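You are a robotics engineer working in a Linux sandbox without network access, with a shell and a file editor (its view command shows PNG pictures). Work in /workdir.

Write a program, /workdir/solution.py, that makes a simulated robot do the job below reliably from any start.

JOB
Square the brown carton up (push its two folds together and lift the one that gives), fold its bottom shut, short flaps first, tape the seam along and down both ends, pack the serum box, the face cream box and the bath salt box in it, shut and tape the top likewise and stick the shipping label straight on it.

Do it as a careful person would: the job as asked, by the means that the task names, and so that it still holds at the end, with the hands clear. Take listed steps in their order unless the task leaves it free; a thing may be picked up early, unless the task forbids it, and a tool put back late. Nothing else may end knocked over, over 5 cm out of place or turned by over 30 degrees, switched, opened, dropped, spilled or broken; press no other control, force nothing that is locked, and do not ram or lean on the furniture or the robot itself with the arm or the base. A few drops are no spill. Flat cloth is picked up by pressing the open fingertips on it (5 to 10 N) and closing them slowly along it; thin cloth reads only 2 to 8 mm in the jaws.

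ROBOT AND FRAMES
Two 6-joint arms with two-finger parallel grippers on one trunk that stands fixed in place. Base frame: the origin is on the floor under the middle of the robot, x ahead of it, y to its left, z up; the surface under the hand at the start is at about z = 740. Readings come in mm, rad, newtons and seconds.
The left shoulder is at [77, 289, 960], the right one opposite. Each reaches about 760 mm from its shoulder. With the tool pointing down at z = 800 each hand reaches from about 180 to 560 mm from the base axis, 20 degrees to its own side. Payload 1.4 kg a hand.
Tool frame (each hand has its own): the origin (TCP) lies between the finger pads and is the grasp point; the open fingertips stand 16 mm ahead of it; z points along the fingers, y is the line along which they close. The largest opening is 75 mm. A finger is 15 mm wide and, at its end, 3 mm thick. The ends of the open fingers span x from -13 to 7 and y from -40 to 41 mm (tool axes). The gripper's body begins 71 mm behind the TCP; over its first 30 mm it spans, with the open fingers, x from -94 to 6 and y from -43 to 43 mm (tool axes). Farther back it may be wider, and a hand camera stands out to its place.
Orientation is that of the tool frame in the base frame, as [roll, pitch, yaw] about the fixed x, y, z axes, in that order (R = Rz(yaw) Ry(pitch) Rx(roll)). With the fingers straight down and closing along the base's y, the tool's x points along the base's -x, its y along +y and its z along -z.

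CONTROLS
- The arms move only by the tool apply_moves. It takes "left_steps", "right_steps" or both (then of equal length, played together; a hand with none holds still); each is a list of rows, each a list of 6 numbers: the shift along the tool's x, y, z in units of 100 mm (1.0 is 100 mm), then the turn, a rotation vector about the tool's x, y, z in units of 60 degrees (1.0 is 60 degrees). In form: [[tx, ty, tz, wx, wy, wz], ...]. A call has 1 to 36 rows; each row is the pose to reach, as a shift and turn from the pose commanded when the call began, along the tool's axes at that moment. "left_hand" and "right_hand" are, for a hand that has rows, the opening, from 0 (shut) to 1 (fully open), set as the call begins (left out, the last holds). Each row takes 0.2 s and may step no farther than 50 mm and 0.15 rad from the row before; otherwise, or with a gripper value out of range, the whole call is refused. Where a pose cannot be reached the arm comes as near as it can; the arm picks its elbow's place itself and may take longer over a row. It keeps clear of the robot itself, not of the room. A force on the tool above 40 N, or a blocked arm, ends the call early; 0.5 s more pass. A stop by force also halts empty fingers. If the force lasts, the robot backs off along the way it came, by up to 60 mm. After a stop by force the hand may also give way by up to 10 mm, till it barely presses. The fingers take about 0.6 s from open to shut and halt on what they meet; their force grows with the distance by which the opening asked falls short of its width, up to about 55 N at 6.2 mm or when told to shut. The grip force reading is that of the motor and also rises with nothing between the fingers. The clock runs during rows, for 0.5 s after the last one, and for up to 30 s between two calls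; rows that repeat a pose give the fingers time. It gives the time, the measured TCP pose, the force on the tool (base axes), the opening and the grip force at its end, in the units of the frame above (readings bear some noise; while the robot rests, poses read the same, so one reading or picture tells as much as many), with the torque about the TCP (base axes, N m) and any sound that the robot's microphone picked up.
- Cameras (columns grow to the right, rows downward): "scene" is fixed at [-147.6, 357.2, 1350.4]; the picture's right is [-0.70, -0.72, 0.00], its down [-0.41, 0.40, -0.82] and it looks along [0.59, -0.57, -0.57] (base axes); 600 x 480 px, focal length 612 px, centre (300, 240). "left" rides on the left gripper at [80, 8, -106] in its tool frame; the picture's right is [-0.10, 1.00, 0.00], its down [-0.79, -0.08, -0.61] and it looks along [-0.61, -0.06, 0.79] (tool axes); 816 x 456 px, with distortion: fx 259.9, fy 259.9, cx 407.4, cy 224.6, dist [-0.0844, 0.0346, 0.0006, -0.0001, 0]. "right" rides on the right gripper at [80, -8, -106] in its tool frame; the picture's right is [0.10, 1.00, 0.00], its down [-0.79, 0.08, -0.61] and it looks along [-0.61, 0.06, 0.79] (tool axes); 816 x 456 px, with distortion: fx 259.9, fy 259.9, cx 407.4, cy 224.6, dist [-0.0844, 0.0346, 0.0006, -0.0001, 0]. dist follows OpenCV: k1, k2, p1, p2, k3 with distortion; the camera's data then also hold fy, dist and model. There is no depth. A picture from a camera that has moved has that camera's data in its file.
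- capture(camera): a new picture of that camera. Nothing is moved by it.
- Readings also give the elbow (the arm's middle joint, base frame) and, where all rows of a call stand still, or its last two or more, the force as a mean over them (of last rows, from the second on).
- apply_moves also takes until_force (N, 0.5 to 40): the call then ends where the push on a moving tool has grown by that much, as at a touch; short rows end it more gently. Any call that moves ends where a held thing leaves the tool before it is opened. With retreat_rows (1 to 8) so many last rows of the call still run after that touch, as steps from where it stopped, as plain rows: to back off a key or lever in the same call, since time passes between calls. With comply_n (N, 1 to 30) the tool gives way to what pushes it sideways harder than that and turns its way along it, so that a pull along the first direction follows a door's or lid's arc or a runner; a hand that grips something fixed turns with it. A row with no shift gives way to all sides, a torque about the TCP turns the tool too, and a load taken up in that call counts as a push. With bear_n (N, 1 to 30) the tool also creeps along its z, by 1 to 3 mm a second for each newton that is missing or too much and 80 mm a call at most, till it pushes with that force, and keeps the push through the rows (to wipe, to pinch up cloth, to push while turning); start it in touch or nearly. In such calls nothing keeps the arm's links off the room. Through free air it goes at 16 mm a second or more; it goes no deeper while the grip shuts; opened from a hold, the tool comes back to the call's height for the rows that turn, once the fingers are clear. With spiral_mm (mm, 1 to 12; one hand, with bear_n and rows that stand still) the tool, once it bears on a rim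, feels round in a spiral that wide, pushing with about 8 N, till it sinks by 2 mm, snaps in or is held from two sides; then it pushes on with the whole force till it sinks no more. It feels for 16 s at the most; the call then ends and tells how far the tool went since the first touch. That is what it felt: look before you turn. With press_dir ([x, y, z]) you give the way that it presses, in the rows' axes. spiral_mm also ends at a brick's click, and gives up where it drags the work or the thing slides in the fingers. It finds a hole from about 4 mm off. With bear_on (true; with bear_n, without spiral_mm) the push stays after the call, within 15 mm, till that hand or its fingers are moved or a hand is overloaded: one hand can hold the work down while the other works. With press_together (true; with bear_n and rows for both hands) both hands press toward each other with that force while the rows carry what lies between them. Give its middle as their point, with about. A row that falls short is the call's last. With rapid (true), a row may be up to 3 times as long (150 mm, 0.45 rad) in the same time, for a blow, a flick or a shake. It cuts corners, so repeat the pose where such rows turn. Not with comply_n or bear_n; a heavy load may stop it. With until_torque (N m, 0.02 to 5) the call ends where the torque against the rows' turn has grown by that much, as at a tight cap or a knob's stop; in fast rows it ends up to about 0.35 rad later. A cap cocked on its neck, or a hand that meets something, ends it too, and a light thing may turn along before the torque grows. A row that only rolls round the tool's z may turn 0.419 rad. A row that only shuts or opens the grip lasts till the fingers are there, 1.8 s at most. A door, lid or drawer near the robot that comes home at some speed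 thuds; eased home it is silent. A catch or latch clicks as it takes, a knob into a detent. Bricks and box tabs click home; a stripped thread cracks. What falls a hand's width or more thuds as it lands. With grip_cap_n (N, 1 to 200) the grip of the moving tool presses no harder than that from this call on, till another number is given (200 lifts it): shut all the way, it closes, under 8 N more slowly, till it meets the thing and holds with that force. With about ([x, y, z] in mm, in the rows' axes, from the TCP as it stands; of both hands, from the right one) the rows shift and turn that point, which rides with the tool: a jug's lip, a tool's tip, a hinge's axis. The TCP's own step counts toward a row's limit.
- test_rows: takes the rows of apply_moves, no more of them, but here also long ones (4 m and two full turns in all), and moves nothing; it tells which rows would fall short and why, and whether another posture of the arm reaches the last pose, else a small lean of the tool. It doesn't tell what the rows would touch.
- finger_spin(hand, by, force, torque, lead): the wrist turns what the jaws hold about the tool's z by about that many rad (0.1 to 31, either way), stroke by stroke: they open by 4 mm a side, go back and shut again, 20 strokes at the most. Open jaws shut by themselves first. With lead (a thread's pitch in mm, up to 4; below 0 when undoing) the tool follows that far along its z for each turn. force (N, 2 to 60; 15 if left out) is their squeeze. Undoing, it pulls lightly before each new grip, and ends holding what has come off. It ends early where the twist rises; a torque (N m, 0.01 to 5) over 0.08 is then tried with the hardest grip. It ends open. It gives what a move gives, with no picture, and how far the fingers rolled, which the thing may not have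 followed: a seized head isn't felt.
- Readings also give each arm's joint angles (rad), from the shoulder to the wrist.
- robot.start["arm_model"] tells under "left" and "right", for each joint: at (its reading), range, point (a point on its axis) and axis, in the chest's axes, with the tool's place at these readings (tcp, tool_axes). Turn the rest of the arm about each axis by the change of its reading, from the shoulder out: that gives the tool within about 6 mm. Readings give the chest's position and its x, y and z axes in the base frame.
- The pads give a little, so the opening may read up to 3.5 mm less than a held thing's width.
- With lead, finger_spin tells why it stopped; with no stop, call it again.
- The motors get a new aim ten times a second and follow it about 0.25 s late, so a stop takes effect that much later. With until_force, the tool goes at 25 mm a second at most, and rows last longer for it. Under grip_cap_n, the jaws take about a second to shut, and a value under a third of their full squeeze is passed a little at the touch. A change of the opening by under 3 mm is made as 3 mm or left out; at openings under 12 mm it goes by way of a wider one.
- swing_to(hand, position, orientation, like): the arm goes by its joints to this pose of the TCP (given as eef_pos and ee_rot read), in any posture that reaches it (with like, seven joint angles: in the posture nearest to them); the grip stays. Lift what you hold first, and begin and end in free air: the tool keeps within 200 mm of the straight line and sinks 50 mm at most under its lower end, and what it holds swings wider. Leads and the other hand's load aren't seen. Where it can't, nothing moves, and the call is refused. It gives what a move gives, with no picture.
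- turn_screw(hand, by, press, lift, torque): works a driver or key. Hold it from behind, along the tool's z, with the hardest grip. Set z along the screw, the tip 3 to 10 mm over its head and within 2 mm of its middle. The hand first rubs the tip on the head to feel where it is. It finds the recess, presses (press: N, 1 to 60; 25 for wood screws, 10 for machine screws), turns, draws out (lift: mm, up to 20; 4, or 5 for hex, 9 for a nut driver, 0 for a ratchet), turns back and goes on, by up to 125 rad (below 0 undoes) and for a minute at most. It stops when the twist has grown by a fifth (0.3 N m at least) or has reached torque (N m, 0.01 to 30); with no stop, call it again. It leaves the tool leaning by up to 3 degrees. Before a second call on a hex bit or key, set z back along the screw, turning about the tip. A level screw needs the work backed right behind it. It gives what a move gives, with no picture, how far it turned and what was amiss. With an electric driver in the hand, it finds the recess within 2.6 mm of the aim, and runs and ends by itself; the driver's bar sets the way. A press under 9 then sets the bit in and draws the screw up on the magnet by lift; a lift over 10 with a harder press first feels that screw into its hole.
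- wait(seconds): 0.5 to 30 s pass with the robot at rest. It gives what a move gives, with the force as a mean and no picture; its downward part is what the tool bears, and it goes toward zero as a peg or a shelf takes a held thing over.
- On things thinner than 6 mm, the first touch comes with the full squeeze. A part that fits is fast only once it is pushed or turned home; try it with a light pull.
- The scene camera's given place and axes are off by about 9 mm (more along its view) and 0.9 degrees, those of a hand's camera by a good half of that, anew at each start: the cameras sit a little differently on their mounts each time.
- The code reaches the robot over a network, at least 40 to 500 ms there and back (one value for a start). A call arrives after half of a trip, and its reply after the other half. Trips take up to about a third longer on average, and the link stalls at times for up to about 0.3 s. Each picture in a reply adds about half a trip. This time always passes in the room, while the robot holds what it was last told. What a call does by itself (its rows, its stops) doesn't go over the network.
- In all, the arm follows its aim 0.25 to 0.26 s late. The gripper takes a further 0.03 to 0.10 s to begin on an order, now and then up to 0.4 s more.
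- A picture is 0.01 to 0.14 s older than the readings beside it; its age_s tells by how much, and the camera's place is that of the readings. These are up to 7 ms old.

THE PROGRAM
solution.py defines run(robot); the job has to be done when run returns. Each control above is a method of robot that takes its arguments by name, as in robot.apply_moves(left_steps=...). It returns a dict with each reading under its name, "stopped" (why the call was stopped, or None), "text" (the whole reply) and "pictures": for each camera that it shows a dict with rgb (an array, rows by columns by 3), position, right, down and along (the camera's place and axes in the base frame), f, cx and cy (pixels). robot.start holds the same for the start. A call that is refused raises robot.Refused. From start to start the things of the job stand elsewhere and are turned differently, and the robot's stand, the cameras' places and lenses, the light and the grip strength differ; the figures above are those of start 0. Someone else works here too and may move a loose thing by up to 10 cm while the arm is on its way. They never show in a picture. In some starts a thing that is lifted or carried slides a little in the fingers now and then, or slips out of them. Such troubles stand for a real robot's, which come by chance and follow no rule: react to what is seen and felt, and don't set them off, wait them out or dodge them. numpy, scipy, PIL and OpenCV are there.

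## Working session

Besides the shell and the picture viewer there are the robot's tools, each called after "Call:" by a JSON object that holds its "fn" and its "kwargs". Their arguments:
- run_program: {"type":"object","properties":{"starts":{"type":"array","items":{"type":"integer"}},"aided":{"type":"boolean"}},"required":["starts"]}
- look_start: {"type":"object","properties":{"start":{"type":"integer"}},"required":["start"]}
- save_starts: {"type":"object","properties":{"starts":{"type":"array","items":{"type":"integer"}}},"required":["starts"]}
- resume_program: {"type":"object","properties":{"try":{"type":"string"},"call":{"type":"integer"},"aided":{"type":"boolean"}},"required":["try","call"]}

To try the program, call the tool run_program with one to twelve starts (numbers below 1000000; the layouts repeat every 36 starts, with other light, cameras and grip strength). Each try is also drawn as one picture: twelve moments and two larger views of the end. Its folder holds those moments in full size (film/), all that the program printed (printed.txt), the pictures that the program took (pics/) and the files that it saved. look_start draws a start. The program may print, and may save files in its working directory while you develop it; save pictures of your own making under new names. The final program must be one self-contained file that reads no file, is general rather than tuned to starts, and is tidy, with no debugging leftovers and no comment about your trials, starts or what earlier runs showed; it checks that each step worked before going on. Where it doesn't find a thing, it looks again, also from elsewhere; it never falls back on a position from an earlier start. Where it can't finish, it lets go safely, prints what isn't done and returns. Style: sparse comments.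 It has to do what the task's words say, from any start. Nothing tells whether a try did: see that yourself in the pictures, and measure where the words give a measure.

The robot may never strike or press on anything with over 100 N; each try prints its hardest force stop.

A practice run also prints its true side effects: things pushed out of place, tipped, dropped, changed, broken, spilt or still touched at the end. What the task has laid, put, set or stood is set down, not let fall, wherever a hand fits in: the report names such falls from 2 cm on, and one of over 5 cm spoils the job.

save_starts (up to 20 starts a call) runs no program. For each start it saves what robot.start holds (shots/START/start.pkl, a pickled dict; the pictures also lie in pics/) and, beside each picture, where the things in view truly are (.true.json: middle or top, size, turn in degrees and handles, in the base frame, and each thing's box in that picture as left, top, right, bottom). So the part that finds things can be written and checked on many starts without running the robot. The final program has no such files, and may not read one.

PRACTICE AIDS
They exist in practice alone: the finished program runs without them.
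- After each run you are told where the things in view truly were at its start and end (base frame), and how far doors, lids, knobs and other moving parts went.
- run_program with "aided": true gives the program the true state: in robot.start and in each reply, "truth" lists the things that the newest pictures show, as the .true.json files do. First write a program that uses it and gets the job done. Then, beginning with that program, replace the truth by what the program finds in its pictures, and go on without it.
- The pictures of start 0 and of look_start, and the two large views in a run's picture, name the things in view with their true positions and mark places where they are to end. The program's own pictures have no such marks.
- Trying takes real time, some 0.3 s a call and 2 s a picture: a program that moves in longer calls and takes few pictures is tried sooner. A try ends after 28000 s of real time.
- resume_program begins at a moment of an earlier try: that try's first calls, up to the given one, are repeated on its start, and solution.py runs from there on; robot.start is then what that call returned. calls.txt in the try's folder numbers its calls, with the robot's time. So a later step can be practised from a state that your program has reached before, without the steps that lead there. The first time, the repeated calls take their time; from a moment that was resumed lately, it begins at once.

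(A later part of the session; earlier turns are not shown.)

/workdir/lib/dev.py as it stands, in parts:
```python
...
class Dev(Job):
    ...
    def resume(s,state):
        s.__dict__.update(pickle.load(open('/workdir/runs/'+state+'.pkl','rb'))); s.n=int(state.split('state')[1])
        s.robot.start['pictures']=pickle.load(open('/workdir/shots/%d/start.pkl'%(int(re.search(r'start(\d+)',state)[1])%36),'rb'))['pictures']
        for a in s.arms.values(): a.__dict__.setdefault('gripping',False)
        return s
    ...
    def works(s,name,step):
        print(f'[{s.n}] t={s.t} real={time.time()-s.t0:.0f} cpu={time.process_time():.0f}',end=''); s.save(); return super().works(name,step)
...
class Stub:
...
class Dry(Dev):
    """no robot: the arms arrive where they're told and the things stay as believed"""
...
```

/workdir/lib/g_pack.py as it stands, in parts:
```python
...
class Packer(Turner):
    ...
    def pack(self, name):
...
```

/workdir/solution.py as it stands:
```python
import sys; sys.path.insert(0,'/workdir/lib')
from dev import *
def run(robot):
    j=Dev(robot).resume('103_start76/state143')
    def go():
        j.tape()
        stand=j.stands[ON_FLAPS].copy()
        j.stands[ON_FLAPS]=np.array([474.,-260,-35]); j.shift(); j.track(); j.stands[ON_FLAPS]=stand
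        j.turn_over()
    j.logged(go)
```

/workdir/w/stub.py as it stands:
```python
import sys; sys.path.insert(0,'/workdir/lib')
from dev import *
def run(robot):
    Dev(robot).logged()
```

```bash
cd /workdir; ls runs/103_start65/ | tr '\n' ' '; sed -n '/packing the boxes/,$p' runs/103_start65/log.txt | cut -c1-200 | head -80
```

```text
calls.txt film film.png log.txt log106_track.pkl log108_confirm.pkl log118_track.pkl log120_confirm.pkl log130_track.pkl log132_spot.pkl log137_confirm.pkl log141_held.pkl log169_spot.pkl log172_tape.pkl log172_track.pkl log175_confirm.pkl log182_track.pkl log184_confirm.pkl log194_track.pkl log198_confirm.pkl log207_track.pkl log210_confirm.pkl log218_track.pkl log224_spot.pkl log227_spot.pkl log238_track.pkl log240_spot.pkl log250_spot.pkl log261_track.pkl log263_spot.pkl log266_spot.pkl log268_spot.pkl log278_spot.pkl log281_track.pkl log283_spot.pkl log28_survey.pkl log293_spot.pkl log296_track.pkl log298_spot.pkl log308_spot.pkl log30_spot.pkl log311_track.pkl log313_spot.pkl log323_spot.pkl log326_track.pkl log331_spot.pkl log333_spot.pkl log343_spot.pkl log346_track.pkl log351_spot.pkl log360_spot.pkl log362_spot.pkl log364_spot.pkl log373_spot.pkl log39_spot.pkl log42_spot.pkl log50_spot.pkl log53_spot.pkl log69_track.pkl log71_confirm.pkl log81_track.pkl log85_confirm.pkl log94_track.pkl log97_confirm.pkl pics printed.txt solution.py state0.pkl state106.pkl state108.pkl state118.pkl state120.pkl state130.pkl state132.pkl state137.pkl state141.pkl state169.pkl state172.pkl state175.pkl state182.pkl state184.pkl state194.pkl state198.pkl state207.pkl state210.pkl state218.pkl state224.pkl state227.pkl state238.pkl state240.pkl state250.pkl state261.pkl state263.pkl state266.pkl state268.pkl state278.pkl state28.pkl state281.pkl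 state283.pkl state293.pkl state296.pkl state298.pkl state30.pkl state308.pkl state311.pkl state313.pkl state323.pkl state326.pkl state331.pkl state333.pkl state343.pkl state346.pkl state349.pkl state351.pkl state360.pkl state362.pkl state364.pkl state373.pkl state39.pkl state42.pkl state50.pkl state53.pkl state69.pkl state71.pkl state81.pkl state85.pkl state94.pkl state97.pkl [194] t=443.3 real=1344 cpu=94    ===== packing the boxes
    pair 63 l:reac1.5,trun16.2,cart1.0,flap1.0,room1.4 r:reac1.6,trun8.6,cart3.2,flap3.8,room4.8
[198] confirm [-1, 1, 0] 0.59 76 true [-1, 0, 0]
[202] t=465.2 led | l p=[525,-197,897] e=[-1,-2,3]/1 W=[0,1,0] o=2.8 | r p=[396,-314,891] e=[-2,-1,-3]/1 W=[0,0,1] o=3.0
    way left l:reac1.9,trun16.2,othe3.9,room5.7
    way right r:reac1.7,trun7.6,othe3.2,room2.5
[207] t=471.9 track Carton [458, -258, -48, 0, 3, -2, -14, -13] err [-1, 0, 0, 0, 1, -2, -2, -1] 0.58 141 1
    pair 170 l:reac2.0,trun16.2,slop1.1,cart2.0,room2.2 r:reac1.7,trun16.1,cart1.6,flap1.0,room2.0
[210] confirm [-3, -7, 0] 0.57 70 true [1, 0, 0]
[213] t=488.5 spread | l p=[384,-159,916] e=[1,-2,8]/2 W=[0,-1,-1] o=0.0 | r p=[539,-348,889] e=[1,0,-1]/0 W=[-1,0,0] o=3.0
    way left l:reac1.6,trun13.2,othe2.3,room5.7
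    way right r:reac1.5,trun5.2,othe2.9,room5.1
[218] t=496.9 track Carton [458, -262, -48, 0, -14, -9, -8, -16] err [-1, -6, 0, 0, -1, 1, 4, -4] 0.56 157 1
    pack bath salt box r:reac1.3,trun10.9,room-0.9,into-0.4 r:reac1.4,trun16.2,cart-0.2
    way left l:reac3.0,trun6.4,room1.5,slop3.0
    nudge bath salt box [385.6, 15.2, -69.8] [338.6, -1.9, -69.8]
[220] t=507.5 nudged | l p=[334,-3,787] e=[0,0,-1]/0 W=[-2,-1,-4] o=0.0 | r p=[299,-381,978] e=[-1,-1,-2]/1 W=[0,0,1] o=0.0
    way left l:reac1.6,trun2.0,othe4.9,room2.6
    way right r:reac1.9,trun16.2,othe1.1,room1.1
[224] spot bath salt box 130 [343, -3, -70] err [1, -2, -1] [0.76, 38.0, 0.89]
    MOVED the bath salt box had to be slid
starting over: the bath salt box had to be slid
    pack bath salt box r:reac2.4,trun8.0,room1.3,into1.3 r:reac1.9,trun16.2,cart0.4
    pack bath salt box r:reac2.4,trun8.0,room1.3,into1.3 r:reac1.9,trun16.2,cart0.4
[227] spot bath salt box 50 [343, -3, -69] err [0, -2, 1] [0.81, 18.0, 0.7]
[229] t=528.3 grip | l p=[298,381,982] e=[-2,1,2]/0 W=[0,0,-1] o=0.0 | r p=[342,-3,766] e=[0,0,-3]/0 W=[-1,0,1] o=49.5
[233] t=539.8 down | l p=[299,381,982] e=[-1,1,2]/0 W=[0,0,-2] o=0.0 | r p=[478,-240,777] e=[-6,-2,-7]/2 W=[0,0,0] o=49.2
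    way left l:reac1.6,trun13.3,othe2.2,room5.7
    way right r:reac1.6,trun5.5,othe2.9,room5.2
[238] t=549.7 track Carton [460, -259, -48, 0, -14, -8, -9, -16] err [1, -3, 0, 1, -1, 2, 3, -4] 0.49 157 1
    pack face cream box r:reac-0.1,trun4.2,room2.1,into-0.2 r:reac1.7,trun16.2,cart-0.2
    way left l:reac2.6,trun7.5,room2.2,pick2.2
    restow face cream box left [347.0, 85.0, 240.0]
[240] spot face cream box 50 [333, 140, 5] err [-1, 2, 0] [0.94, 16.0, 1.02]
[242] t=562.2 grip | l p=[331,141,776] e=[-2,1,-2]/0 W=[0,0,2] o=54.5 | r p=[300,-380,979] e=[0,0,-1]/1 W=[0,0,1] o=0.0
[246] t=570.2 down | l p=[343,85,778] e=[-4,0,0]/1 W=[1,0,-2] o=54.5 | r p=[301,-380,979] e=[1,0,-1]/0 W=[0,0,0] o=0.0
    pack face cream box r:reac1.5,trun6.7,room2.1,into1.3 r:reac1.4,trun16.2,cart0.4
[250] spot face cream box 50 [343, 80, 240] err [1, -2, 1] [0.92, 17.0, 1.0]
[252] t=583.0 grip | l p=[298,378,978] e=[-2,-2,-2]/0 W=[0,0,1] o=75.0 | r p=[342,80,776] e=[0,0,-2]/0 W=[-1,0,1] o=54.3
[256] t=595.2 down | l p=[298,378,979] e=[-2,-2,-1]/0 W=[0,0,1] o=75.0 | r p=[442,-273,780] e=[-4,-2,-3]/1 W=[0,0,-1] o=54.3
    way left l:reac1.8,trun16.2,othe3.8,room5.7
    way right r:reac1.6,trun7.5,othe3.2,room2.5
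[261] t=604.2 track Carton [457, -257, -48, 1, -11, -12, -13, -11] err [-2, -1, 0, 1, 2, -2, -1, 0] 0.5 134 1
    pack serum box r:reac3.9,trun1.3,room1.8,into1.3 r:reac1.5,trun14.8,cart1.2
    pack serum box r:reac3.9,trun1.3,room1.8,into1.3 r:reac1.5,trun14.8,cart1.2
[263] spot serum box 50 [221, 131, 79] err [0, 0, 1] [0.7, 15.0, 0.46]
    way left l:reac3.3,trun6.4,othe7.8,room3.7
    way right r:reac2.1,trun3.4,othe1.3,room4.6
[266] spot serum box 130 [218, 136, 78] err [-2, 2, 0] [0.67, 30.0, 0.62]
    MOVED the serum box has moved
starting over: the serum box has moved
    pack serum box r:reac2.1,trun-0.2,room1.8,into0.0 r:reac0.6,trun16.2,cart0.5
    way left l:reac1.6,trun4.4,room1.9,pick1.2
    restow serum box left [272.0, 135.0, 90.0]
[268] spot serum box 50 [218, 135, 79] err [-2, 1, 0] [0.94, 23.0, 1.0]
[270] t=628.1 grip | l p=[215,136,773] e=[-3,1,-2]/0 W=[0,3,4] o=41.4 | r p=[298,-380,978] e=[-2,0,-2]/0 W=[0,0,1] o=0.0
   # 271 stopped in row 2 (left hand): the held thing left the tool; the commanded pose is now the measured one
    RETRY stopped in row 2 (left hand): the held thing left the tool; the commanded pose is now the measured one
breaking off: stopped in row 2 (left hand): the held thing left the tool; the commanded pose is now the measured one
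    way left l:reac2.9,trun2.3,othe9.0,room3.7
[278] spot serum box 130 [211, 137, 81] err [-2, 3, 1] [0.75, 21.0, 0.88]
    way left l:reac1.8,trun16.2,othe3.8,room5.7
    way right r:reac1.7,trun7.3,othe3.2,room2.4
[281] t=644.9 track Carton [457, -257, -48, 1, -12, -11, -12, -12] err [-2, -2, 0, 1, 2, -2, -1, 0] 0.49 136 1
    pack serum box r:reac2.1,trun-0.8,room1.8,into0.0 r:reac0.6,trun16.2,cart0.5
    way left l:reac1.2,trun2.6,room1.9,pick1.2
    restow serum box left [247.0, 135.0, 90.0]
[283] spot serum box 50 [211, 136, 82] err [-1, 2, 1] [0.93, 25.0, 1.0]
[285] t=656.1 grip | l p=[209,135,774] e=[-2,-1,-1]/0 W=[0,2,3] o=41.4 | r p=[302,-380,979] e=[2,0,-1]/0 W=[0,0,1] o=0.0
   # 286 stopped in row 2 (left hand): the held thing left the tool; the commanded pose is now the measured one
    RETRY stopped in row 2 (left hand): the held thing left the tool; the commanded pose is now the measured one
breaking off: stopped in row 2 (left hand): the held thing left the tool; the commanded pose is now the measured one
    way left l:reac3.2,trun3.0,othe9.2,room1.6
[293] spot serum box 130 [203, 137, 82] err [-3, 2, 0] [0.81, 23.0, 0.85]
    way left l:reac1.8,trun16.2,othe3.8,room5.7
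    way right r:reac1.6,trun7.3,othe3.2,room2.4
[296] t=672.7 track Carton [457, -257, -48, 1, -12, -11, -13, -12] err [-2, -2, 0, 1, 2, -2, -1, 0] 0.5 134 1
    pack serum box r:reac2.1,trun-1.4,room1.8,into0.0 r:reac0.6,trun16.2,cart0.5
    way left l:reac1.2,trun2.6,room1.9,pick0.8
    restow serum box left [247.0, 135.0, 90.0]
```

```bash
cd /workdir/w; cat lload.py; cat > t_s65.py <<'E'
from lload import *
import dev
for st in (266,283,298,313):
    j=Dry(Stub()).resume('103_start65/state%d'%st); j.fake=0
    for a in j.arms.values(): a.aim=a.q
    print('##',st,j.places.get('serum box'))
    j.works('pack',lambda: j.pack('serum box'))
E
time python t_s65.py 2>&1 | cut -c1-150 | grep -v "way "
```

```text
import sys; sys.path.insert(0,'/workdir/lib'); sys.path.insert(0,'/workdir/w')
from dev import *
import glob,re
from vload import draw,crop
from mont import mont
np.set_printoptions(precision=1,suppress=True,linewidth=200)
def lload(f):
    D=pickle.load(open(f,'rb')); V=[]
    for d in D['views']:
        v=View.__new__(View); v.__dict__.update(d); v.rgb=cv2.imdecode(d['png'],1)
        v.log=(2048*cv2.GaussianBlur(np.log(v.rgb+np.float32(8)),(0,0),0.8)).astype(np.int16); v.place(v.T); V.append(v)
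    D['views']=V; D['tag']=re.sub(r'.*runs/(\d+)_start(\d+)/log(\d+).*',r'\1_\2@\3',f); return D
def logs(kind,pat='*'):
    return sorted(glob.glob(f'/workdir/runs/{pat}/log*_{kind}.pkl'),key=lambda f:[int(x) for x in re.findall(r'\d+',f)])
## 266 [239.5  76.7  78.4]
[266] t=616.6 real=7017 cpu=1    ===== pack
    pack serum box r:reac3.9,trun1.3,room1.8,into1.3 r:reac1.5,trun14.8,cart1.2
    pack serum box r:reac3.9,trun1.3,room1.8,into1.3 r:reac1.5,trun14.8,cart1.2
## 283 [210.5 136.8  81.4]
[283] t=651.0 real=7018 cpu=2    ===== pack
    pack serum box r:reac2.1,trun-0.8,room1.8,into0.0 r:reac0.6,trun16.2,cart0.5
    nudge serum box [210.5, 136.8, 81.4] [240.5, 136.8, 81.4]
    MOVED the serum box had to be slid
starting over: the serum box had to be slid
    pack serum box r:reac3.4,trun1.5,room1.8,into1.3 r:reac1.5,trun14.8,cart1.2
    pack serum box r:reac3.4,trun1.5,room1.8,into1.3 r:reac1.5,trun14.8,cart1.2
## 298 [202.9 137.4  81.7]
[298] t=678.9 real=7021 cpu=5    ===== pack
    pack serum box r:reac2.1,trun-1.4,room1.8,into0.0 r:reac0.6,trun16.2,cart0.5
    nudge serum box [202.9, 137.4, 81.7] [252.9, 137.4, 81.7]
    MOVED the serum box had to be slid
starting over: the serum box had to be slid
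    pack serum box r:reac3.4,trun2.6,room1.8,into1.3 r:reac1.5,trun14.8,cart1.2
    pack serum box r:reac3.4,trun2.6,room1.8,into1.3 r:reac1.5,trun14.8,cart1.2
## 313 [198.8 136.3  83.6]
[313] t=707.5 real=7024 cpu=7    ===== pack
    pack serum box r:reac2.2,trun-1.7,room1.8,into-0.1 r:reac0.6,trun16.2,cart0.4
    nudge serum box [198.8, 136.3, 83.6] [248.8, 136.3, 83.6]
    MOVED the serum box had to be slid
starting over: the serum box had to be slid
    pack serum box r:reac2.7,trun2.4,room1.8,into1.3 r:reac1.1,trun15.4,cart1.3
    pack serum box r:reac2.7,trun2.4,room1.8,into1.3 r:reac1.1,trun15.4,cart1.3
real	0m9.592s
user	0m9.228s
sys	0m0.542s
```

```bash
cd /workdir; for r in 96 97 98 99 100 101 102 103; do for d in runs/${r}_start*; do [ -d $d ] || continue; s=${d##*start}; f=$d/log.txt; [ -f $f ] || f=$d/printed.txt; echo -n "$r:$s(L$((s%36))):$(tail -1 $f | cut -c1-8) "; done; echo; done; cp -r lib old/lib_107; cp w/stub.py solution.py
```

```text
100:108(L0):done 100:109(L1):done 100:110(L2):done 100:111(L3):done 100:112(L4):not done 100:113(L5):not done 100:114(L6):done 100:115(L7):done 100:116(L8):done 100:117(L9):done 100:118(L10):done 100:119(L11):done 
101:110(L2):done 101:111(L3):done 101:112(L4):done 101:113(L5):done 101:114(L6):done 101:116(L8):done 101:123(L15):done 101:128(L20):done 101:131(L23):done 101:137(L29):done 101:148(L4):done 101:149(L5):done 
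102:112(L4):[222] TA 
103:110(L2):done 103:112(L4):done 103:113(L5):done 103:114(L6):done 103:116(L8):done 103:128(L20):done 103:137(L29):done 103:148(L4):done 103:40(L4):not done 103:46(L10):done 103:65(L29):not done 103:76(L4):not done 
```

Call:
{"fn": "run_program", "kwargs": {"starts": [65,76,40,48,49,50,52,53,54,55,57,58], "aided": true}}

```text
start 65: the program ran to its end; ended at 886 s after 397 calls; force stops 0; side effects: none; picture: runs/107_start65/film.png
truly, at the start (base frame, mm): brown carton middle [424.0, -235.0, 742.0], turned -103.0 degrees; serum box middle [252.0, 80.0, 759.0], turned -102.0 degrees; brown carton inside top [381.0, -225.0, 818.0], turned -103.0 degrees; face cream box middle [345.0, 141.0, 760.0], turned -85.0 degrees; bath salt box middle [397.0, 18.0, 756.0], turned -70.0 degrees; shipping label middle [500.0, 3.0, 815.0], turned -75.0 degrees; brown carton left bottom flap middle [350.0, -181.0, 748.0], turned to 0.0 degrees (shut 90.0, open 0.0); brown carton front bottom flap middle [338.0, -215.0, 742.0], turned to 0.0 degrees (shut 90.0, open 0.0); brown carton left wall middle [432.0, -200.0, 748.0], turned to 2.0 degrees (shut 90.0, open 0.0); brown carton back bottom flap middle [304.0, -361.0, 751.0], turned to 0.0 degrees (shut 90.0, open 0.0); brown carton right bottom flap middle [300.0, -396.0, 744.0], turned to -0.0 degrees (shut 90.0, open 0.0); brown carton back wall middle [390.0, -381.0, 751.0], turned to 178.0 degrees (shut 90.0, open 0.0); brown carton left top flap middle [515.0, -220.0, 748.0], turned to 0.0 degrees (shut 90.0, open 0.0); brown carton front top flap middle [511.0, -255.0, 742.0], turned to 0.0 degrees (shut 90.0, open 0.0); brown carton right wall middle [382.0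, -415.0, 744.0], turned to 2.0 degrees (shut 90.0, open 0.0); face oil bottle middle [600.0, 505.0, 777.0], turned -90.0 degrees
truly, at the end (base frame, mm): brown carton middle [531.0, -203.0, 792.0], turned -48.0 degrees; shipping label middle [509.0, -236.0, 845.0], turned -139.0 degrees; brown carton back top flap middle [448.0, -283.0, 843.0], turned to 90.4 degrees (shut 90.0, open 0.0); brown carton back wall middle [419.0, -309.0, 792.0], turned to 91.8 degrees (shut 90.0, open 0.0); brown carton left top flap middle [427.0, -200.0, 836.0], turned to 94.9 degrees (shut 90.0, open 0.0); brown carton right top flap middle [524.0, -312.0, 836.0], turned to 95.1 degrees (shut 90.0, open 0.0); brown carton front top flap middle [503.0, -229.0, 843.0], turned to 90.5 degrees (shut 90.0, open 0.0); brown carton left wall middle [401.0, -173.0, 792.0], turned to 88.2 degrees (shut 90.0, open 0.0); brown carton right wall middle [550.0, -340.0, 792.0], turned to 88.2 degrees (shut 90.0, open 0.0); red tape gun middle [366.0, -592.0, 769.0], turned 1.0 degrees; face oil bottle middle [600.0, 505.0, 777.0], turned -90.0 degrees; pink pyjama shorts middle [621.0, 284.0, 781.0], its own corners (two of the hem, then the upper outer ends) [[577.0, 299.0, 745.0], [585.0, 188.0, 746.0], [698.0, 184.0, 745.0], [720.0, 313.0, 747.0]], the middle of its top edge [649.0, 218.0, 745.0], 17% lying open; washing basket middle [625.0, 264.0, 780.0], turned -90.0 degrees; wrapped face soap middle [595.0, 590.0, 759.0], turned -90.0 degrees
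truly, parts that move: brown carton left bottom flap turns from 90 (shut) to 0 (open) degrees: 0 at the start, 0 to 159.6 on the way, 89.7 at the end; brown carton front bottom flap turns from 90 (shut) to 0 (open) degrees: 0 at the start, -11.6 to 90.3 on the way, 90.1 at the end; brown carton left wall turns from 90 (shut) to 0 (open) degrees: 2 at the start, 2 to 135 on the way, 88.2 at the end; brown carton back bottom flap turns from 90 (shut) to 0 (open) degrees: 0 at the start, -19.3 to 90.3 on the way, 90 at the end; brown carton right bottom flap turns from 90 (shut) to 0 (open) degrees: -0 at the start, -0 to 161.6 on the way, 89.8 at the end; brown carton back wall turns from 90 (shut) to 0 (open) degrees: 178 at the start, 45 to 178 on the way, 91.8 at the end; brown carton left top flap turns from 90 (shut) to 0 (open) degrees: 0 at the start, -14.3 to 161.5 on the way, 94.9 at the end; brown carton front top flap turns from 90 (shut) to 0 (open) degrees: 0 at the start, -13 to 90.5 on the way, 90.5 at the end
calls 397 t 886.1 truth used | 0 | MOVED the bath salt box had to be slid | RETRY the face cream box is not in the hand | done

start 76: the program ran to its end; ended at 839 s after 401 calls; force stops 0; side effects: none; picture: runs/107_start76/film.png
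truly, at the start (base frame, mm): brown carton middle [407.0, -317.0, 742.0], turned -90.0 degrees; serum box middle [255.0, -20.0, 759.0], turned -150.0 degrees; brown carton inside top [362.0, -317.0, 818.0], turned -90.0 degrees; face cream box middle [351.0, 81.0, 760.0], turned -93.0 degrees; bath salt box middle [383.0, -69.0, 756.0], turned -45.0 degrees; shipping label middle [523.0, -61.0, 815.0], turned -92.0 degrees; brown carton left bottom flap middle [322.0, -282.0, 748.0], turned to 0.0 degrees (shut 90.0, open 0.0); brown carton front bottom flap middle [318.0, -317.0, 742.0], turned to 0.0 degrees (shut 90.0, open 0.0); brown carton left wall middle [407.0, -282.0, 748.0], turned to 2.0 degrees (shut 90.0, open 0.0); brown carton back bottom flap middle [319.0, -467.0, 751.0], turned to 0.0 degrees (shut 90.0, open 0.0); brown carton left top flap middle [492.0, -282.0, 748.0], turned to 0.0 degrees (shut 90.0, open 0.0); brown carton back wall middle [407.0, -467.0, 751.0], turned to 178.0 degrees (shut 90.0, open 0.0); brown carton front top flap middle [496.0, -317.0, 742.0], turned to 0.0 degrees (shut 90.0, open 0.0); brown carton right bottom flap middle [323.0, -502.0, 744.0], turned to -0.0 degrees (shut 90.0, open 0.0); brown carton right wall middle [408.0, -502.0, 744.0], turned to 2.0 degrees (shut 90.0, open 0.0); brown carton back top flap middle [496.0, -467.0, 751.0], turned to 0.0 degrees (shut 90.0, open 0.0)
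truly, at the end (base frame, mm): brown carton middle [519.0, -215.0, 792.0], turned -48.0 degrees; shipping label middle [495.0, -241.0, 845.0], turned -139.0 degrees; brown carton back top flap middle [437.0, -297.0, 843.0], turned to 90.4 degrees (shut 90.0, open 0.0); brown carton back wall middle [409.0, -322.0, 792.0], turned to 92.3 degrees (shut 90.0, open 0.0); brown carton left top flap middle [416.0, -213.0, 836.0], turned to 94.3 degrees (shut 90.0, open 0.0); brown carton right top flap middle [512.0, -325.0, 835.0], turned to 95.7 degrees (shut 90.0, open 0.0); brown carton front top flap middle [491.0, -241.0, 843.0], turned to 90.4 degrees (shut 90.0, open 0.0); brown carton left wall middle [389.0, -186.0, 792.0], turned to 87.7 degrees (shut 90.0, open 0.0); brown carton back bottom flap middle [437.0, -297.0, 742.0], turned to 90.0 degrees (shut 90.0, open 0.0); brown carton right wall middle [539.0, -352.0, 792.0], turned to 87.7 degrees (shut 90.0, open 0.0); red tape gun middle [371.0, -631.0, 769.0], turned -29.0 degrees; face oil bottle middle [600.0, 455.0, 777.0], turned -90.0 degrees; wrapped face soap middle [595.0, 540.0, 759.0], turned -90.0 degrees; pink pyjama shorts middle [621.0, 234.0, 781.0], its own corners (two of the hem, then the upper outer ends) [[577.0, 249.0, 745.0], [585.0, 138.0, 746.0], [698.0, 134.0, 745.0], [720.0, 263.0, 747.0]], the middle of its top edge [649.0, 168.0, 745.0], 17% lying open; washing basket middle [625.0, 214.0, 780.0], turned -90.0 degrees; balm stick middle [600.0, 620.0, 767.0], turned -90.0 degrees
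truly, parts that move: brown carton left bottom flap turns from 90 (shut) to 0 (open) degrees: 0 at the start, 0 to 158.8 on the way, 89.7 at the end; brown carton front bottom flap turns from 90 (shut) to 0 (open) degrees: 0 at the start, -12.4 to 90.4 on the way, 90.2 at the end; brown carton left wall turns from 90 (shut) to 0 (open) degrees: 2 at the start, 2 to 135 on the way, 87.7 at the end; brown carton back bottom flap turns from 90 (shut) to 0 (open) degrees: 0 at the start, -28 to 90.5 on the way, 90 at the end; brown carton left top flap turns from 90 (shut) to 0 (open) degrees: 0 at the start, -15.1 to 161.1 on the way, 94.3 at the end; brown carton back wall turns from 90 (shut) to 0 (open) degrees: 178 at the start, 45 to 178 on the way, 92.3 at the end; brown carton front top flap turns from 90 (shut) to 0 (open) degrees: 0 at the start, -22.6 to 90.5 on the way, 90.4 at the end; brown carton right bottom flap turns from 90 (shut) to 0 (open) degrees: -0 at the start, -0 to 162.2 on the way, 89.9 at the end
calls 401 t 838.8 truth used | 0 | done

start 40: the program ran to its end; ended at 877 s after 410 calls; force stops 0; side effects: none; picture: runs/107_start40/film.png
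truly, at the start (base frame, mm): brown carton middle [407.0, -317.0, 742.0], turned -90.0 degrees; serum box middle [255.0, -20.0, 759.0], turned -150.0 degrees; brown carton inside top [362.0, -317.0, 818.0], turned -90.0 degrees; face cream box middle [351.0, 81.0, 760.0], turned -93.0 degrees; bath salt box middle [383.0, -69.0, 756.0], turned -45.0 degrees; shipping label middle [523.0, -61.0, 815.0], turned -92.0 degrees; brown carton front bottom flap middle [318.0, -317.0, 742.0], turned to 0.0 degrees (shut 90.0, open 0.0); brown carton back bottom flap middle [319.0, -467.0, 751.0], turned to 0.0 degrees (shut 90.0, open 0.0); brown carton left bottom flap middle [322.0, -282.0, 748.0], turned to 0.0 degrees (shut 90.0, open 0.0); brown carton right bottom flap middle [323.0, -502.0, 744.0], turned to -0.0 degrees (shut 90.0, open 0.0); brown carton back wall middle [407.0, -467.0, 751.0], turned to 178.0 degrees (shut 90.0, open 0.0); brown carton left wall middle [407.0, -282.0, 748.0], turned to 2.0 degrees (shut 90.0, open 0.0); brown carton right wall middle [408.0, -502.0, 744.0], turned to 2.0 degrees (shut 90.0, open 0.0); brown carton front top flap middle [496.0, -317.0, 742.0], turned to 0.0 degrees (shut 90.0, open 0.0); brown carton back top flap middle [496.0, -467.0, 751.0], turned to 0.0 degrees (shut 90.0, open 0.0); brown carton left top flap middle [492.0, -282.0, 748.0], turned to 0.0 degrees (shut 90.0, open 0.0)
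truly, at the end (base frame, mm): brown carton middle [518.0, -206.0, 792.0], turned -43.0 degrees; shipping label middle [496.0, -233.0, 845.0], turned -134.0 degrees; brown carton back top flap middle [444.0, -294.0, 843.0], turned to 90.3 degrees (shut 90.0, open 0.0); brown carton back wall middle [418.0, -322.0, 792.0], turned to 92.6 degrees (shut 90.0, open 0.0); brown carton left top flap middle [416.0, -212.0, 839.0], turned to 90.7 degrees (shut 90.0, open 0.0); brown carton right top flap middle [521.0, -315.0, 837.0], turned to 92.8 degrees (shut 90.0, open 0.0); brown carton front top flap middle [492.0, -233.0, 843.0], turned to 90.3 degrees (shut 90.0, open 0.0); brown carton left wall middle [387.0, -188.0, 792.0], turned to 87.4 degrees (shut 90.0, open 0.0); brown carton right wall middle [550.0, -340.0, 792.0], turned to 87.4 degrees (shut 90.0, open 0.0); red tape gun middle [366.0, -628.0, 769.0], turned -30.0 degrees; face oil bottle middle [600.0, 455.0, 777.0], turned -90.0 degrees; wrapped face soap middle [595.0, 540.0, 759.0], turned -90.0 degrees; pink pyjama shorts middle [621.0, 234.0, 781.0], its own corners (two of the hem, then the upper outer ends) [[577.0, 249.0, 745.0], [585.0, 138.0, 746.0], [698.0, 134.0, 745.0], [720.0, 263.0, 747.0]], the middle of its top edge [649.0, 168.0, 745.0], 17% lying open; washing basket middle [625.0, 214.0, 780.0], turned -90.0 degrees; balm stick middle [600.0, 620.0, 767.0], turned -90.0 degrees; label feeder middle [549.0, -62.0, 777.0], turned -92.0 degrees
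truly, parts that move: brown carton front bottom flap turns from 90 (shut) to 0 (open) degrees: 0 at the start, -12.4 to 90 on the way, 90 at the end; brown carton back bottom flap turns from 90 (shut) to 0 (open) degrees: 0 at the start, -23.9 to 90.3 on the way, 90 at the end; brown carton left bottom flap turns from 90 (shut) to 0 (open) degrees: 0 at the start, 0 to 161.1 on the way, 89.7 at the end; brown carton right bottom flap turns from 90 (shut) to 0 (open) degrees: -0 at the start, -0 to 161.6 on the way, 89.7 at the end; brown carton back wall turns from 90 (shut) to 0 (open) degrees: 178 at the start, 45 to 178 on the way, 92.6 at the end; brown carton left wall turns from 90 (shut) to 0 (open) degrees: 2 at the start, 2 to 135 on the way, 87.4 at the end; brown carton right wall turns from 90 (shut) to 0 (open) degrees: 2 at the start, 2 to 135 on the way, 87.4 at the end; brown carton front top flap turns from 90 (shut) to 0 (open) degrees: 0 at the start, -13.7 to 90.3 on the way, 90.3 at the end
calls 410 t 877.0 truth used | 0 | AGAIN hold | done

start 48: the program ran to its end; ended at 930 s after 425 calls; force stops 0; side effects: none; picture: runs/107_start48/film.png
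truly, at the start (base frame, mm): brown carton middle [546.0, -181.0, 742.0], turned -116.0 degrees; serum box middle [423.0, 122.0, 759.0], turned -105.0 degrees; brown carton inside top [506.0, -161.0, 818.0], turned -116.0 degrees; face cream box middle [492.0, 244.0, 760.0], turned -87.0 degrees; bath salt box middle [557.0, 131.0, 756.0], turned 22.0 degrees; shipping label middle [677.0, 83.0, 815.0], turned -78.0 degrees; brown carton back bottom flap middle [400.0, -276.0, 751.0], turned to 0.0 degrees (shut 90.0, open 0.0); brown carton front bottom flap middle [467.0, -142.0, 742.0], turned to 0.0 degrees (shut 90.0, open 0.0); brown carton left bottom flap middle [486.0, -112.0, 748.0], turned to 0.0 degrees (shut 90.0, open 0.0); brown carton right bottom flap middle [388.0, -309.0, 744.0], turned to -0.0 degrees (shut 90.0, open 0.0); brown carton back wall middle [479.0, -315.0, 751.0], turned to 178.0 degrees (shut 90.0, open 0.0); brown carton left wall middle [562.0, -150.0, 748.0], turned to 2.0 degrees (shut 90.0, open 0.0); brown carton back top flap middle [559.0, -355.0, 751.0], turned to 0.0 degrees (shut 90.0, open 0.0); brown carton front top flap middle [626.0, -220.0, 742.0], turned to 0.0 degrees (shut 90.0, open 0.0); brown carton left top flap middle [638.0, -187.0, 748.0], turned to 0.0 degrees (shut 90.0, open 0.0)
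truly, at the end (base frame, mm): brown carton middle [538.0, -170.0, 792.0], turned -45.0 degrees; shipping label middle [522.0, -204.0, 845.0], turned -135.0 degrees; brown carton back top flap middle [462.0, -256.0, 843.0], turned to 90.4 degrees (shut 90.0, open 0.0); brown carton back wall middle [435.0, -284.0, 792.0], turned to 92.4 degrees (shut 90.0, open 0.0); brown carton left top flap middle [435.0, -174.0, 835.0], turned to 95.5 degrees (shut 90.0, open 0.0); brown carton right top flap middle [538.0, -280.0, 836.0], turned to 95.3 degrees (shut 90.0, open 0.0); brown carton front top flap middle [512.0, -197.0, 843.0], turned to 90.4 degrees (shut 90.0, open 0.0); brown carton left wall middle [407.0, -148.0, 792.0], turned to 87.6 degrees (shut 90.0, open 0.0); brown carton right wall middle [566.0, -305.0, 792.0], turned to 87.6 degrees (shut 90.0, open 0.0); red tape gun middle [539.0, -553.0, 769.0], turned -19.0 degrees
truly, parts that move: brown carton back bottom flap turns from 90 (shut) to 0 (open) degrees: 0 at the start, -18.8 to 90.4 on the way, 90 at the end; brown carton front bottom flap turns from 90 (shut) to 0 (open) degrees: 0 at the start, -13.5 to 90.4 on the way, 90 at the end; brown carton left bottom flap turns from 90 (shut) to 0 (open) degrees: 0 at the start, 0 to 160.2 on the way, 89.7 at the end; brown carton right bottom flap turns from 90 (shut) to 0 (open) degrees: -0 at the start, -0 to 160.4 on the way, 89.8 at the end; brown carton back wall turns from 90 (shut) to 0 (open) degrees: 178 at the start, 45 to 178 on the way, 92.4 at the end; brown carton left wall turns from 90 (shut) to 0 (open) degrees: 2 at the start, 2 to 135 on the way, 87.6 at the end; brown carton back top flap turns from 90 (shut) to 0 (open) degrees: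 0 at the start, -14.1 to 90.5 on the way, 90.4 at the end; brown carton front top flap turns from 90 (shut) to 0 (open) degrees: 0 at the start, -22 to 90.4 on the way, 90.4 at the end
calls 425 t 929.5 truth used | 0 | RETRY the bath salt box is not in the hand | done

start 49: the program ran to its end; ended at 890 s after 399 calls; force stops 0; side effects: none; picture: runs/107_start49/film.png
truly, at the start (base frame, mm): brown carton middle [446.0, -189.0, 742.0], turned -98.0 degrees; serum box middle [320.0, 27.0, 759.0], turned 180.0 degrees; brown carton inside top [402.0, -183.0, 818.0], turned -98.0 degrees; face cream box middle [386.0, 127.0, 760.0], turned -80.0 degrees; bath salt box middle [440.0, 18.0, 756.0], turned 40.0 degrees; shipping label middle [571.0, 38.0, 815.0], turned -70.0 degrees; brown carton front bottom flap middle [358.0, -176.0, 742.0], turned to 0.0 degrees (shut 90.0, open 0.0); brown carton back bottom flap middle [336.0, -325.0, 751.0], turned to 0.0 degrees (shut 90.0, open 0.0); brown carton left bottom flap middle [367.0, -142.0, 748.0], turned to 0.0 degrees (shut 90.0, open 0.0); brown carton right bottom flap middle [335.0, -360.0, 744.0], turned to -0.0 degrees (shut 90.0, open 0.0); brown carton back wall middle [424.0, -338.0, 751.0], turned to 178.0 degrees (shut 90.0, open 0.0); brown carton left wall middle [451.0, -155.0, 748.0], turned to 2.0 degrees (shut 90.0, open 0.0); brown carton right wall middle [419.0, -373.0, 744.0], turned to 2.0 degrees (shut 90.0, open 0.0); brown carton front top flap middle [534.0, -202.0, 742.0], turned to 0.0 degrees (shut 90.0, open 0.0); brown carton left top flap middle [535.0, -167.0, 748.0], turned to 0.0 degrees (shut 90.0, open 0.0); brown carton back top flap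 middle [512.0, -351.0, 751.0], turned to 0.0 degrees (shut 90.0, open 0.0)
truly, at the end (base frame, mm): brown carton middle [547.0, -177.0, 792.0], turned -45.0 degrees; shipping label middle [521.0, -209.0, 845.0], turned -136.0 degrees; brown carton back top flap middle [469.0, -263.0, 843.0], turned to 90.2 degrees (shut 90.0, open 0.0); brown carton back wall middle [442.0, -289.0, 792.0], turned to 92.6 degrees (shut 90.0, open 0.0); brown carton left top flap middle [444.0, -180.0, 839.0], turned to 90.0 degrees (shut 90.0, open 0.0); brown carton right top flap middle [545.0, -287.0, 839.0], turned to 90.0 degrees (shut 90.0, open 0.0); brown carton front top flap middle [520.0, -204.0, 843.0], turned to 90.3 degrees (shut 90.0, open 0.0); brown carton left wall middle [416.0, -154.0, 792.0], turned to 87.4 degrees (shut 90.0, open 0.0); brown carton right wall middle [573.0, -313.0, 792.0], turned to 87.4 degrees (shut 90.0, open 0.0); red tape gun middle [474.0, -605.0, 769.0], turned 18.0 degrees; face oil bottle middle [650.0, 505.0, 777.0], turned -90.0 degrees; pink pyjama shorts middle [671.0, 284.0, 781.0], its own corners (two of the hem, then the upper outer ends) [[627.0, 299.0, 745.0], [635.0, 188.0, 746.0], [748.0, 184.0, 745.0], [770.0, 313.0, 747.0]], the middle of its top edge [699.0, 218.0, 745.0], 17% lying open; washing basket middle [675.0, 264.0, 780.0], turned -90.0 degrees
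truly, parts that move: brown carton front bottom flap turns from 90 (shut) to 0 (open) degrees: 0 at the start, -12 to 90.3 on the way, 90 at the end; brown carton back bottom flap turns from 90 (shut) to 0 (open) degrees: 0 at the start, -21.8 to 90.3 on the way, 90 at the end; brown carton left bottom flap turns from 90 (shut) to 0 (open) degrees: 0 at the start, 0 to 160.1 on the way, 89.7 at the end; brown carton right bottom flap turns from 90 (shut) to 0 (open) degrees: -0 at the start, -0 to 162.5 on the way, 89.8 at the end; brown carton back wall turns from 90 (shut) to 0 (open) degrees: 178 at the start, 45 to 178 on the way, 92.6 at the end; brown carton left wall turns from 90 (shut) to 0 (open) degrees: 2 at the start, 2 to 135 on the way, 87.4 at the end; brown carton right wall turns from 90 (shut) to 0 (open) degrees: 2 at the start, 2 to 135 on the way, 87.4 at the end; brown carton front top flap turns from 90 (shut) to 0 (open) degrees: 0 at the start, -21.9 to 90.3 on the way, 90.3 at the end
calls 399 t 890.4 truth used | 0 | done

start 50: the program ran to its end; ended at 1139 s after 469 calls; force stops 0; side effects: none; picture: runs/107_start50/film.png
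truly, at the start (base frame, mm): brown carton middle [533.0, -303.0, 742.0], turned -84.0 degrees; serum box middle [350.0, -42.0, 759.0], turned -73.0 degrees; brown carton inside top [489.0, -308.0, 818.0], turned -84.0 degrees; face cream box middle [473.0, 95.0, 760.0], turned -79.0 degrees; bath salt box middle [448.0, -61.0, 756.0], turned 97.0 degrees; shipping label middle [628.0, -13.0, 815.0], turned -111.0 degrees; brown carton left bottom flap middle [445.0, -278.0, 748.0], turned to 0.0 degrees (shut 90.0, open 0.0); brown carton front bottom flap middle [445.0, -313.0, 742.0], turned to 0.0 degrees (shut 90.0, open 0.0); brown carton left wall middle [529.0, -268.0, 748.0], turned to 2.0 degrees (shut 90.0, open 0.0); brown carton back bottom flap middle [461.0, -462.0, 751.0], turned to 0.0 degrees (shut 90.0, open 0.0); brown carton left top flap middle [613.0, -259.0, 748.0], turned to 0.0 degrees (shut 90.0, open 0.0); brown carton back wall middle [550.0, -452.0, 751.0], turned to 178.0 degrees (shut 90.0, open 0.0); brown carton front top flap middle [621.0, -293.0, 742.0], turned to 0.0 degrees (shut 90.0, open 0.0); face oil bottle middle [700.0, 455.0, 777.0], turned -90.0 degrees
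truly, at the end (base frame, mm): brown carton middle [550.0, -186.0, 792.0], turned -46.0 degrees; shipping label middle [525.0, -217.0, 845.0], turned -136.0 degrees; brown carton back top flap middle [470.0, -269.0, 843.0], turned to 90.2 degrees (shut 90.0, open 0.0); brown carton back wall middle [442.0, -296.0, 792.0], turned to 91.4 degrees (shut 90.0, open 0.0); brown carton left top flap middle [445.0, -188.0, 839.0], turned to 89.9 degrees (shut 90.0, open 0.0); brown carton left wall middle [418.0, -161.0, 792.0], turned to 88.6 degrees (shut 90.0, open 0.0); brown carton front top flap middle [522.0, -213.0, 843.0], turned to 89.9 degrees (shut 90.0, open 0.0); brown carton right wall middle [574.0, -321.0, 792.0], turned to 88.6 degrees (shut 90.0, open 0.0); red tape gun middle [478.0, -657.0, 769.0], turned 22.0 degrees; face oil bottle middle [700.0, 455.0, 777.0], turned -90.0 degrees
truly, parts that move: brown carton left bottom flap turns from 90 (shut) to 0 (open) degrees: 0 at the start, 0 to 160.4 on the way, 89.7 at the end; brown carton front bottom flap turns from 90 (shut) to 0 (open) degrees: 0 at the start, -12.3 to 90.3 on the way, 90 at the end; brown carton left wall turns from 90 (shut) to 0 (open) degrees: 2 at the start, 2 to 135 on the way, 88.6 at the end; brown carton back bottom flap turns from 90 (shut) to 0 (open) degrees: 0 at the start, -26.4 to 90.2 on the way, 90 at the end; brown carton left top flap turns from 90 (shut) to 0 (open) degrees: 0 at the start, -14.2 to 156.9 on the way, 89.9 at the end; brown carton back wall turns from 90 (shut) to 0 (open) degrees: 178 at the start, 45 to 178 on the way, 91.4 at the end; brown carton front top flap turns from 90 (shut) to 0 (open) degrees: 0 at the start, -18.4 to 90 on the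 way, 89.9 at the end; brown carton back top flap turns from 90 (shut) to 0 (open) degrees: 0 at the start, -13.7 to 90.4 on the way, 90.2 at the end
calls 469 t 1138.8 truth used | 0 | RETRY the roller does not get over the edge | AGAIN a pose is out of reach | RETRY stopped in row 5 (right hand): the held thing left the tool; the | done

start 52: the program ran to its end; ended at 967 s after 410 calls; force stops 0; side effects: none; picture: runs/107_start52/film.png
truly, at the start (base frame, mm): brown carton middle [569.0, -211.0, 742.0], turned -106.0 degrees; serum box middle [422.0, 135.0, 759.0], turned 107.0 degrees; brown carton inside top [526.0, -199.0, 818.0], turned -106.0 degrees; face cream box middle [530.0, 133.0, 760.0], turned -96.0 degrees; bath salt box middle [482.0, 1.0, 756.0], turned -113.0 degrees; shipping label middle [681.0, 45.0, 815.0], turned -99.0 degrees; brown carton back bottom flap middle [443.0, -331.0, 751.0], turned to 0.0 degrees (shut 90.0, open 0.0); brown carton front bottom flap middle [483.0, -187.0, 742.0], turned to 0.0 degrees (shut 90.0, open 0.0); brown carton right bottom flap middle [437.0, -366.0, 744.0], turned to -0.0 degrees (shut 90.0, open 0.0); brown carton left bottom flap middle [496.0, -154.0, 748.0], turned to 0.0 degrees (shut 90.0, open 0.0); brown carton back wall middle [529.0, -355.0, 751.0], turned to 178.0 degrees (shut 90.0, open 0.0); brown carton right wall middle [519.0, -389.0, 744.0], turned to 2.0 degrees (shut 90.0, open 0.0); brown carton left wall middle [578.0, -177.0, 748.0], turned to 2.0 degrees (shut 90.0, open 0.0); brown carton back top flap middle [614.0, -379.0, 751.0], turned to 0.0 degrees (shut 90.0, open 0.0); brown carton right top flap middle [601.0, -412.0, 744.0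], turned to -0.0 degrees (shut 90.0, open 0.0); brown carton front top flap middle [654.0, -234.0, 742.0], turned to 0.0 degrees (shut 90.0, open 0.0)
truly, at the end (base frame, mm): brown carton middle [549.0, -192.0, 792.0], turned -47.0 degrees; shipping label middle [523.0, -221.0, 845.0], turned -138.0 degrees; brown carton back top flap middle [469.0, -275.0, 843.0], turned to 90.4 degrees (shut 90.0, open 0.0); brown carton back wall middle [441.0, -300.0, 792.0], turned to 92.5 degrees (shut 90.0, open 0.0); brown carton left top flap middle [446.0, -191.0, 837.0], turned to 92.6 degrees (shut 90.0, open 0.0); brown carton right top flap middle [544.0, -301.0, 835.0], turned to 96.3 degrees (shut 90.0, open 0.0); brown carton front top flap middle [521.0, -217.0, 843.0], turned to 90.4 degrees (shut 90.0, open 0.0); brown carton left wall middle [419.0, -164.0, 792.0], turned to 87.5 degrees (shut 90.0, open 0.0); brown carton right wall middle [571.0, -328.0, 792.0], turned to 87.5 degrees (shut 90.0, open 0.0); red tape gun middle [520.0, -568.0, 769.0], turned 14.0 degrees
truly, parts that move: brown carton back bottom flap turns from 90 (shut) to 0 (open) degrees: 0 at the start, -20.8 to 90.3 on the way, 90 at the end; brown carton front bottom flap turns from 90 (shut) to 0 (open) degrees: 0 at the start, -12.9 to 90.3 on the way, 90 at the end; brown carton right bottom flap turns from 90 (shut) to 0 (open) degrees: -0 at the start, -0.1 to 162.7 on the way, 89.7 at the end; brown carton left bottom flap turns from 90 (shut) to 0 (open) degrees: 0 at the start, 0 to 160.3 on the way, 89.7 at the end; brown carton back wall turns from 90 (shut) to 0 (open) degrees: 178 at the start, 45 to 178 on the way, 92.5 at the end; brown carton right wall turns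 from 90 (shut) to 0 (open) degrees: 2 at the start, 2 to 135 on the way, 87.5 at the end; brown carton left wall turns from 90 (shut) to 0 (open) degrees: 2 at the start, 2 to 135 on the way, 87.5 at the end; brown carton back top flap turns from 90 (shut) to 0 (open) degrees: 0 at the start, -12.1 to 90.5 on the way, 90.4 at the end
calls 410 t 966.9 truth used | 0 | done

start 53: the program ran to its end; ended at 1019 s after 411 calls; force stops 0; side effects: none; picture: runs/107_start53/film.png
truly, at the start (base frame, mm): brown carton middle [457.0, -237.0, 742.0], turned -59.0 degrees; serum box middle [391.0, 189.0, 759.0], turned 104.0 degrees; brown carton inside top [419.0, -260.0, 818.0], turned -59.0 degrees; face cream box middle [471.0, 187.0, 760.0], turned -85.0 degrees; bath salt box middle [507.0, 77.0, 756.0], turned 80.0 degrees; shipping label middle [635.0, 59.0, 815.0], turned -66.0 degrees; brown carton left bottom flap middle [366.0, -251.0, 748.0], turned to 0.0 degrees (shut 90.0, open 0.0); brown carton left wall middle [439.0, -207.0, 748.0], turned to 2.0 degrees (shut 90.0, open 0.0); brown carton front bottom flap middle [381.0, -283.0, 742.0], turned to 0.0 degrees (shut 90.0, open 0.0); brown carton left top flap middle [511.0, -163.0, 748.0], turned to 0.0 degrees (shut 90.0, open 0.0); brown carton front top flap middle [533.0, -191.0, 742.0], turned to 0.0 degrees (shut 90.0, open 0.0); brown carton back bottom flap middle [458.0, -412.0, 751.0], turned to 0.0 degrees (shut 90.0, open 0.0); brown carton back wall middle [534.0, -366.0, 751.0], turned to 178.0 degrees (shut 90.0, open 0.0); brown carton back top flap middle [610.0, -320.0, 751.0], turned to 0.0 degrees (shut 90.0, open 0.0)
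truly, at the end (base frame, mm): brown carton middle [535.0, -158.0, 792.0], turned -47.0 degrees; shipping label middle [511.0, -190.0, 845.0], turned -137.0 degrees; brown carton back top flap middle [455.0, -242.0, 843.0], turned to 90.2 degrees (shut 90.0, open 0.0); brown carton back wall middle [428.0, -268.0, 792.0], turned to 92.5 degrees (shut 90.0, open 0.0); brown carton left top flap middle [432.0, -159.0, 839.0], turned to 90.0 degrees (shut 90.0, open 0.0); brown carton right top flap middle [531.0, -268.0, 838.0], turned to 91.0 degrees (shut 90.0, open 0.0); brown carton front top flap middle [507.0, -185.0, 843.0], turned to 90.3 degrees (shut 90.0, open 0.0); brown carton left wall middle [404.0, -132.0, 792.0], turned to 87.5 degrees (shut 90.0, open 0.0); brown carton right wall middle [558.0, -295.0, 792.0], turned to 87.5 degrees (shut 90.0, open 0.0); red tape gun middle [518.0, -601.0, 769.0], turned 27.0 degrees
truly, parts that move: brown carton left bottom flap turns from 90 (shut) to 0 (open) degrees: 0 at the start, 0 to 162.6 on the way, 89.7 at the end; brown carton left wall turns from 90 (shut) to 0 (open) degrees: 2 at the start, 2 to 135 on the way, 87.5 at the end; brown carton front bottom flap turns from 90 (shut) to 0 (open) degrees: 0 at the start, -13.3 to 90.3 on the way, 90 at the end; brown carton left top flap turns from 90 (shut) to 0 (open) degrees: 0 at the start, -15.6 to 158.6 on the way, 90 at the end; brown carton front top flap turns from 90 (shut) to 0 (open) degrees: 0 at the start, -20.5 to 90.3 on the way, 90.3 at the end; brown carton back bottom flap turns from 90 (shut) to 0 (open) degrees: 0 at the start, -27.9 to 90.3 on the way, 90.1 at the end; brown carton back wall turns from 90 (shut) to 0 (open) degrees: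 178 at the start, 45 to 178 on the way, 92.5 at the end; brown carton back top flap turns from 90 (shut) to 0 (open) degrees: 0 at the start, -13.7 to 90.3 on the way, 90.2 at the end
calls 411 t 1018.6 truth used | 0 | MOVED the serum box has moved | RETRY stopped in row 3 (right hand): the held thing left the tool; the | done

start 54: the program ran to its end; ended at 930 s after 408 calls; force stops 0; side effects: none; picture: runs/107_start54/film.png
truly, at the start (base frame, mm): brown carton middle [492.0, -74.0, 742.0], turned -69.0 degrees; serum box middle [344.0, 216.0, 759.0], turned -114.0 degrees; brown carton inside top [451.0, -90.0, 818.0], turned -69.0 degrees; face cream box middle [461.0, 242.0, 760.0], turned -82.0 degrees; bath salt box middle [464.0, 124.0, 756.0], turned 49.0 degrees; shipping label middle [641.0, 137.0, 815.0], turned -73.0 degrees; brown carton left bottom flap middle [400.0, -72.0, 748.0], turned to 0.0 degrees (shut 90.0, open 0.0); brown carton front bottom flap middle [409.0, -106.0, 742.0], turned to 0.0 degrees (shut 90.0, open 0.0); brown carton left wall middle [479.0, -41.0, 748.0], turned to 2.0 degrees (shut 90.0, open 0.0); brown carton back bottom flap middle [464.0, -246.0, 751.0], turned to 0.0 degrees (shut 90.0, open 0.0); brown carton back wall middle [546.0, -214.0, 751.0], turned to 178.0 degrees (shut 90.0, open 0.0); brown carton left top flap middle [559.0, -10.0, 748.0], turned to 0.0 degrees (shut 90.0, open 0.0); brown carton front top flap middle [575.0, -42.0, 742.0], turned to 0.0 degrees (shut 90.0, open 0.0); brown carton back top flap middle [629.0, -182.0, 751.0], turned to 0.0 degrees (shut 90.0, open 0.0)
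truly, at the end (base frame, mm): brown carton middle [538.0, -158.0, 792.0], turned -46.0 degrees; shipping label middle [513.0, -186.0, 845.0], turned -137.0 degrees; brown carton back top flap middle [458.0, -242.0, 843.0], turned to 90.2 degrees (shut 90.0, open 0.0); brown carton back wall middle [431.0, -268.0, 792.0], turned to 92.1 degrees (shut 90.0, open 0.0); brown carton left top flap middle [435.0, -159.0, 839.0], turned to 90.4 degrees (shut 90.0, open 0.0); brown carton right top flap middle [535.0, -267.0, 839.0], turned to 90.0 degrees (shut 90.0, open 0.0); brown carton front top flap middle [511.0, -185.0, 843.0], turned to 90.3 degrees (shut 90.0, open 0.0); red tape gun middle [501.0, -486.0, 769.0], turned 11.0 degrees; brown carton left wall middle [407.0, -132.0, 792.0], turned to 87.9 degrees (shut 90.0, open 0.0); brown carton right wall middle [562.0, -294.0, 792.0], turned to 87.9 degrees (shut 90.0, open 0.0)
truly, parts that move: brown carton left bottom flap turns from 90 (shut) to 0 (open) degrees: 0 at the start, 0 to 158.9 on the way, 89.7 at the end; brown carton front bottom flap turns from 90 (shut) to 0 (open) degrees: 0 at the start, -11.8 to 90.3 on the way, 90 at the end; brown carton left wall turns from 90 (shut) to 0 (open) degrees: 2 at the start, 2 to 135 on the way, 87.9 at the end; brown carton back bottom flap turns from 90 (shut) to 0 (open) degrees: 0 at the start, -20.7 to 90.3 on the way, 90 at the end; brown carton back wall turns from 90 (shut) to 0 (open) degrees: 178 at the start, 45 to 178 on the way, 92.1 at the end; brown carton left top flap turns from 90 (shut) to 0 (open) degrees: 0 at the start, -12.2 to 161.3 on the way, 90.4 at the end; brown carton front top flap turns from 90 (shut) to 0 (open) degrees: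 0 at the start, -12.4 to 90.3 on the way, 90.3 at the end; brown carton back top flap turns from 90 (shut) to 0 (open) degrees: 0 at the start, -13.9 to 90.3 on the way, 90.2 at the end
calls 408 t 930.2 truth used | 0 | done

start 55: the program ran to its end; ended at 1004 s after 409 calls; force stops 0; side effects: none; picture: runs/107_start55/film.png
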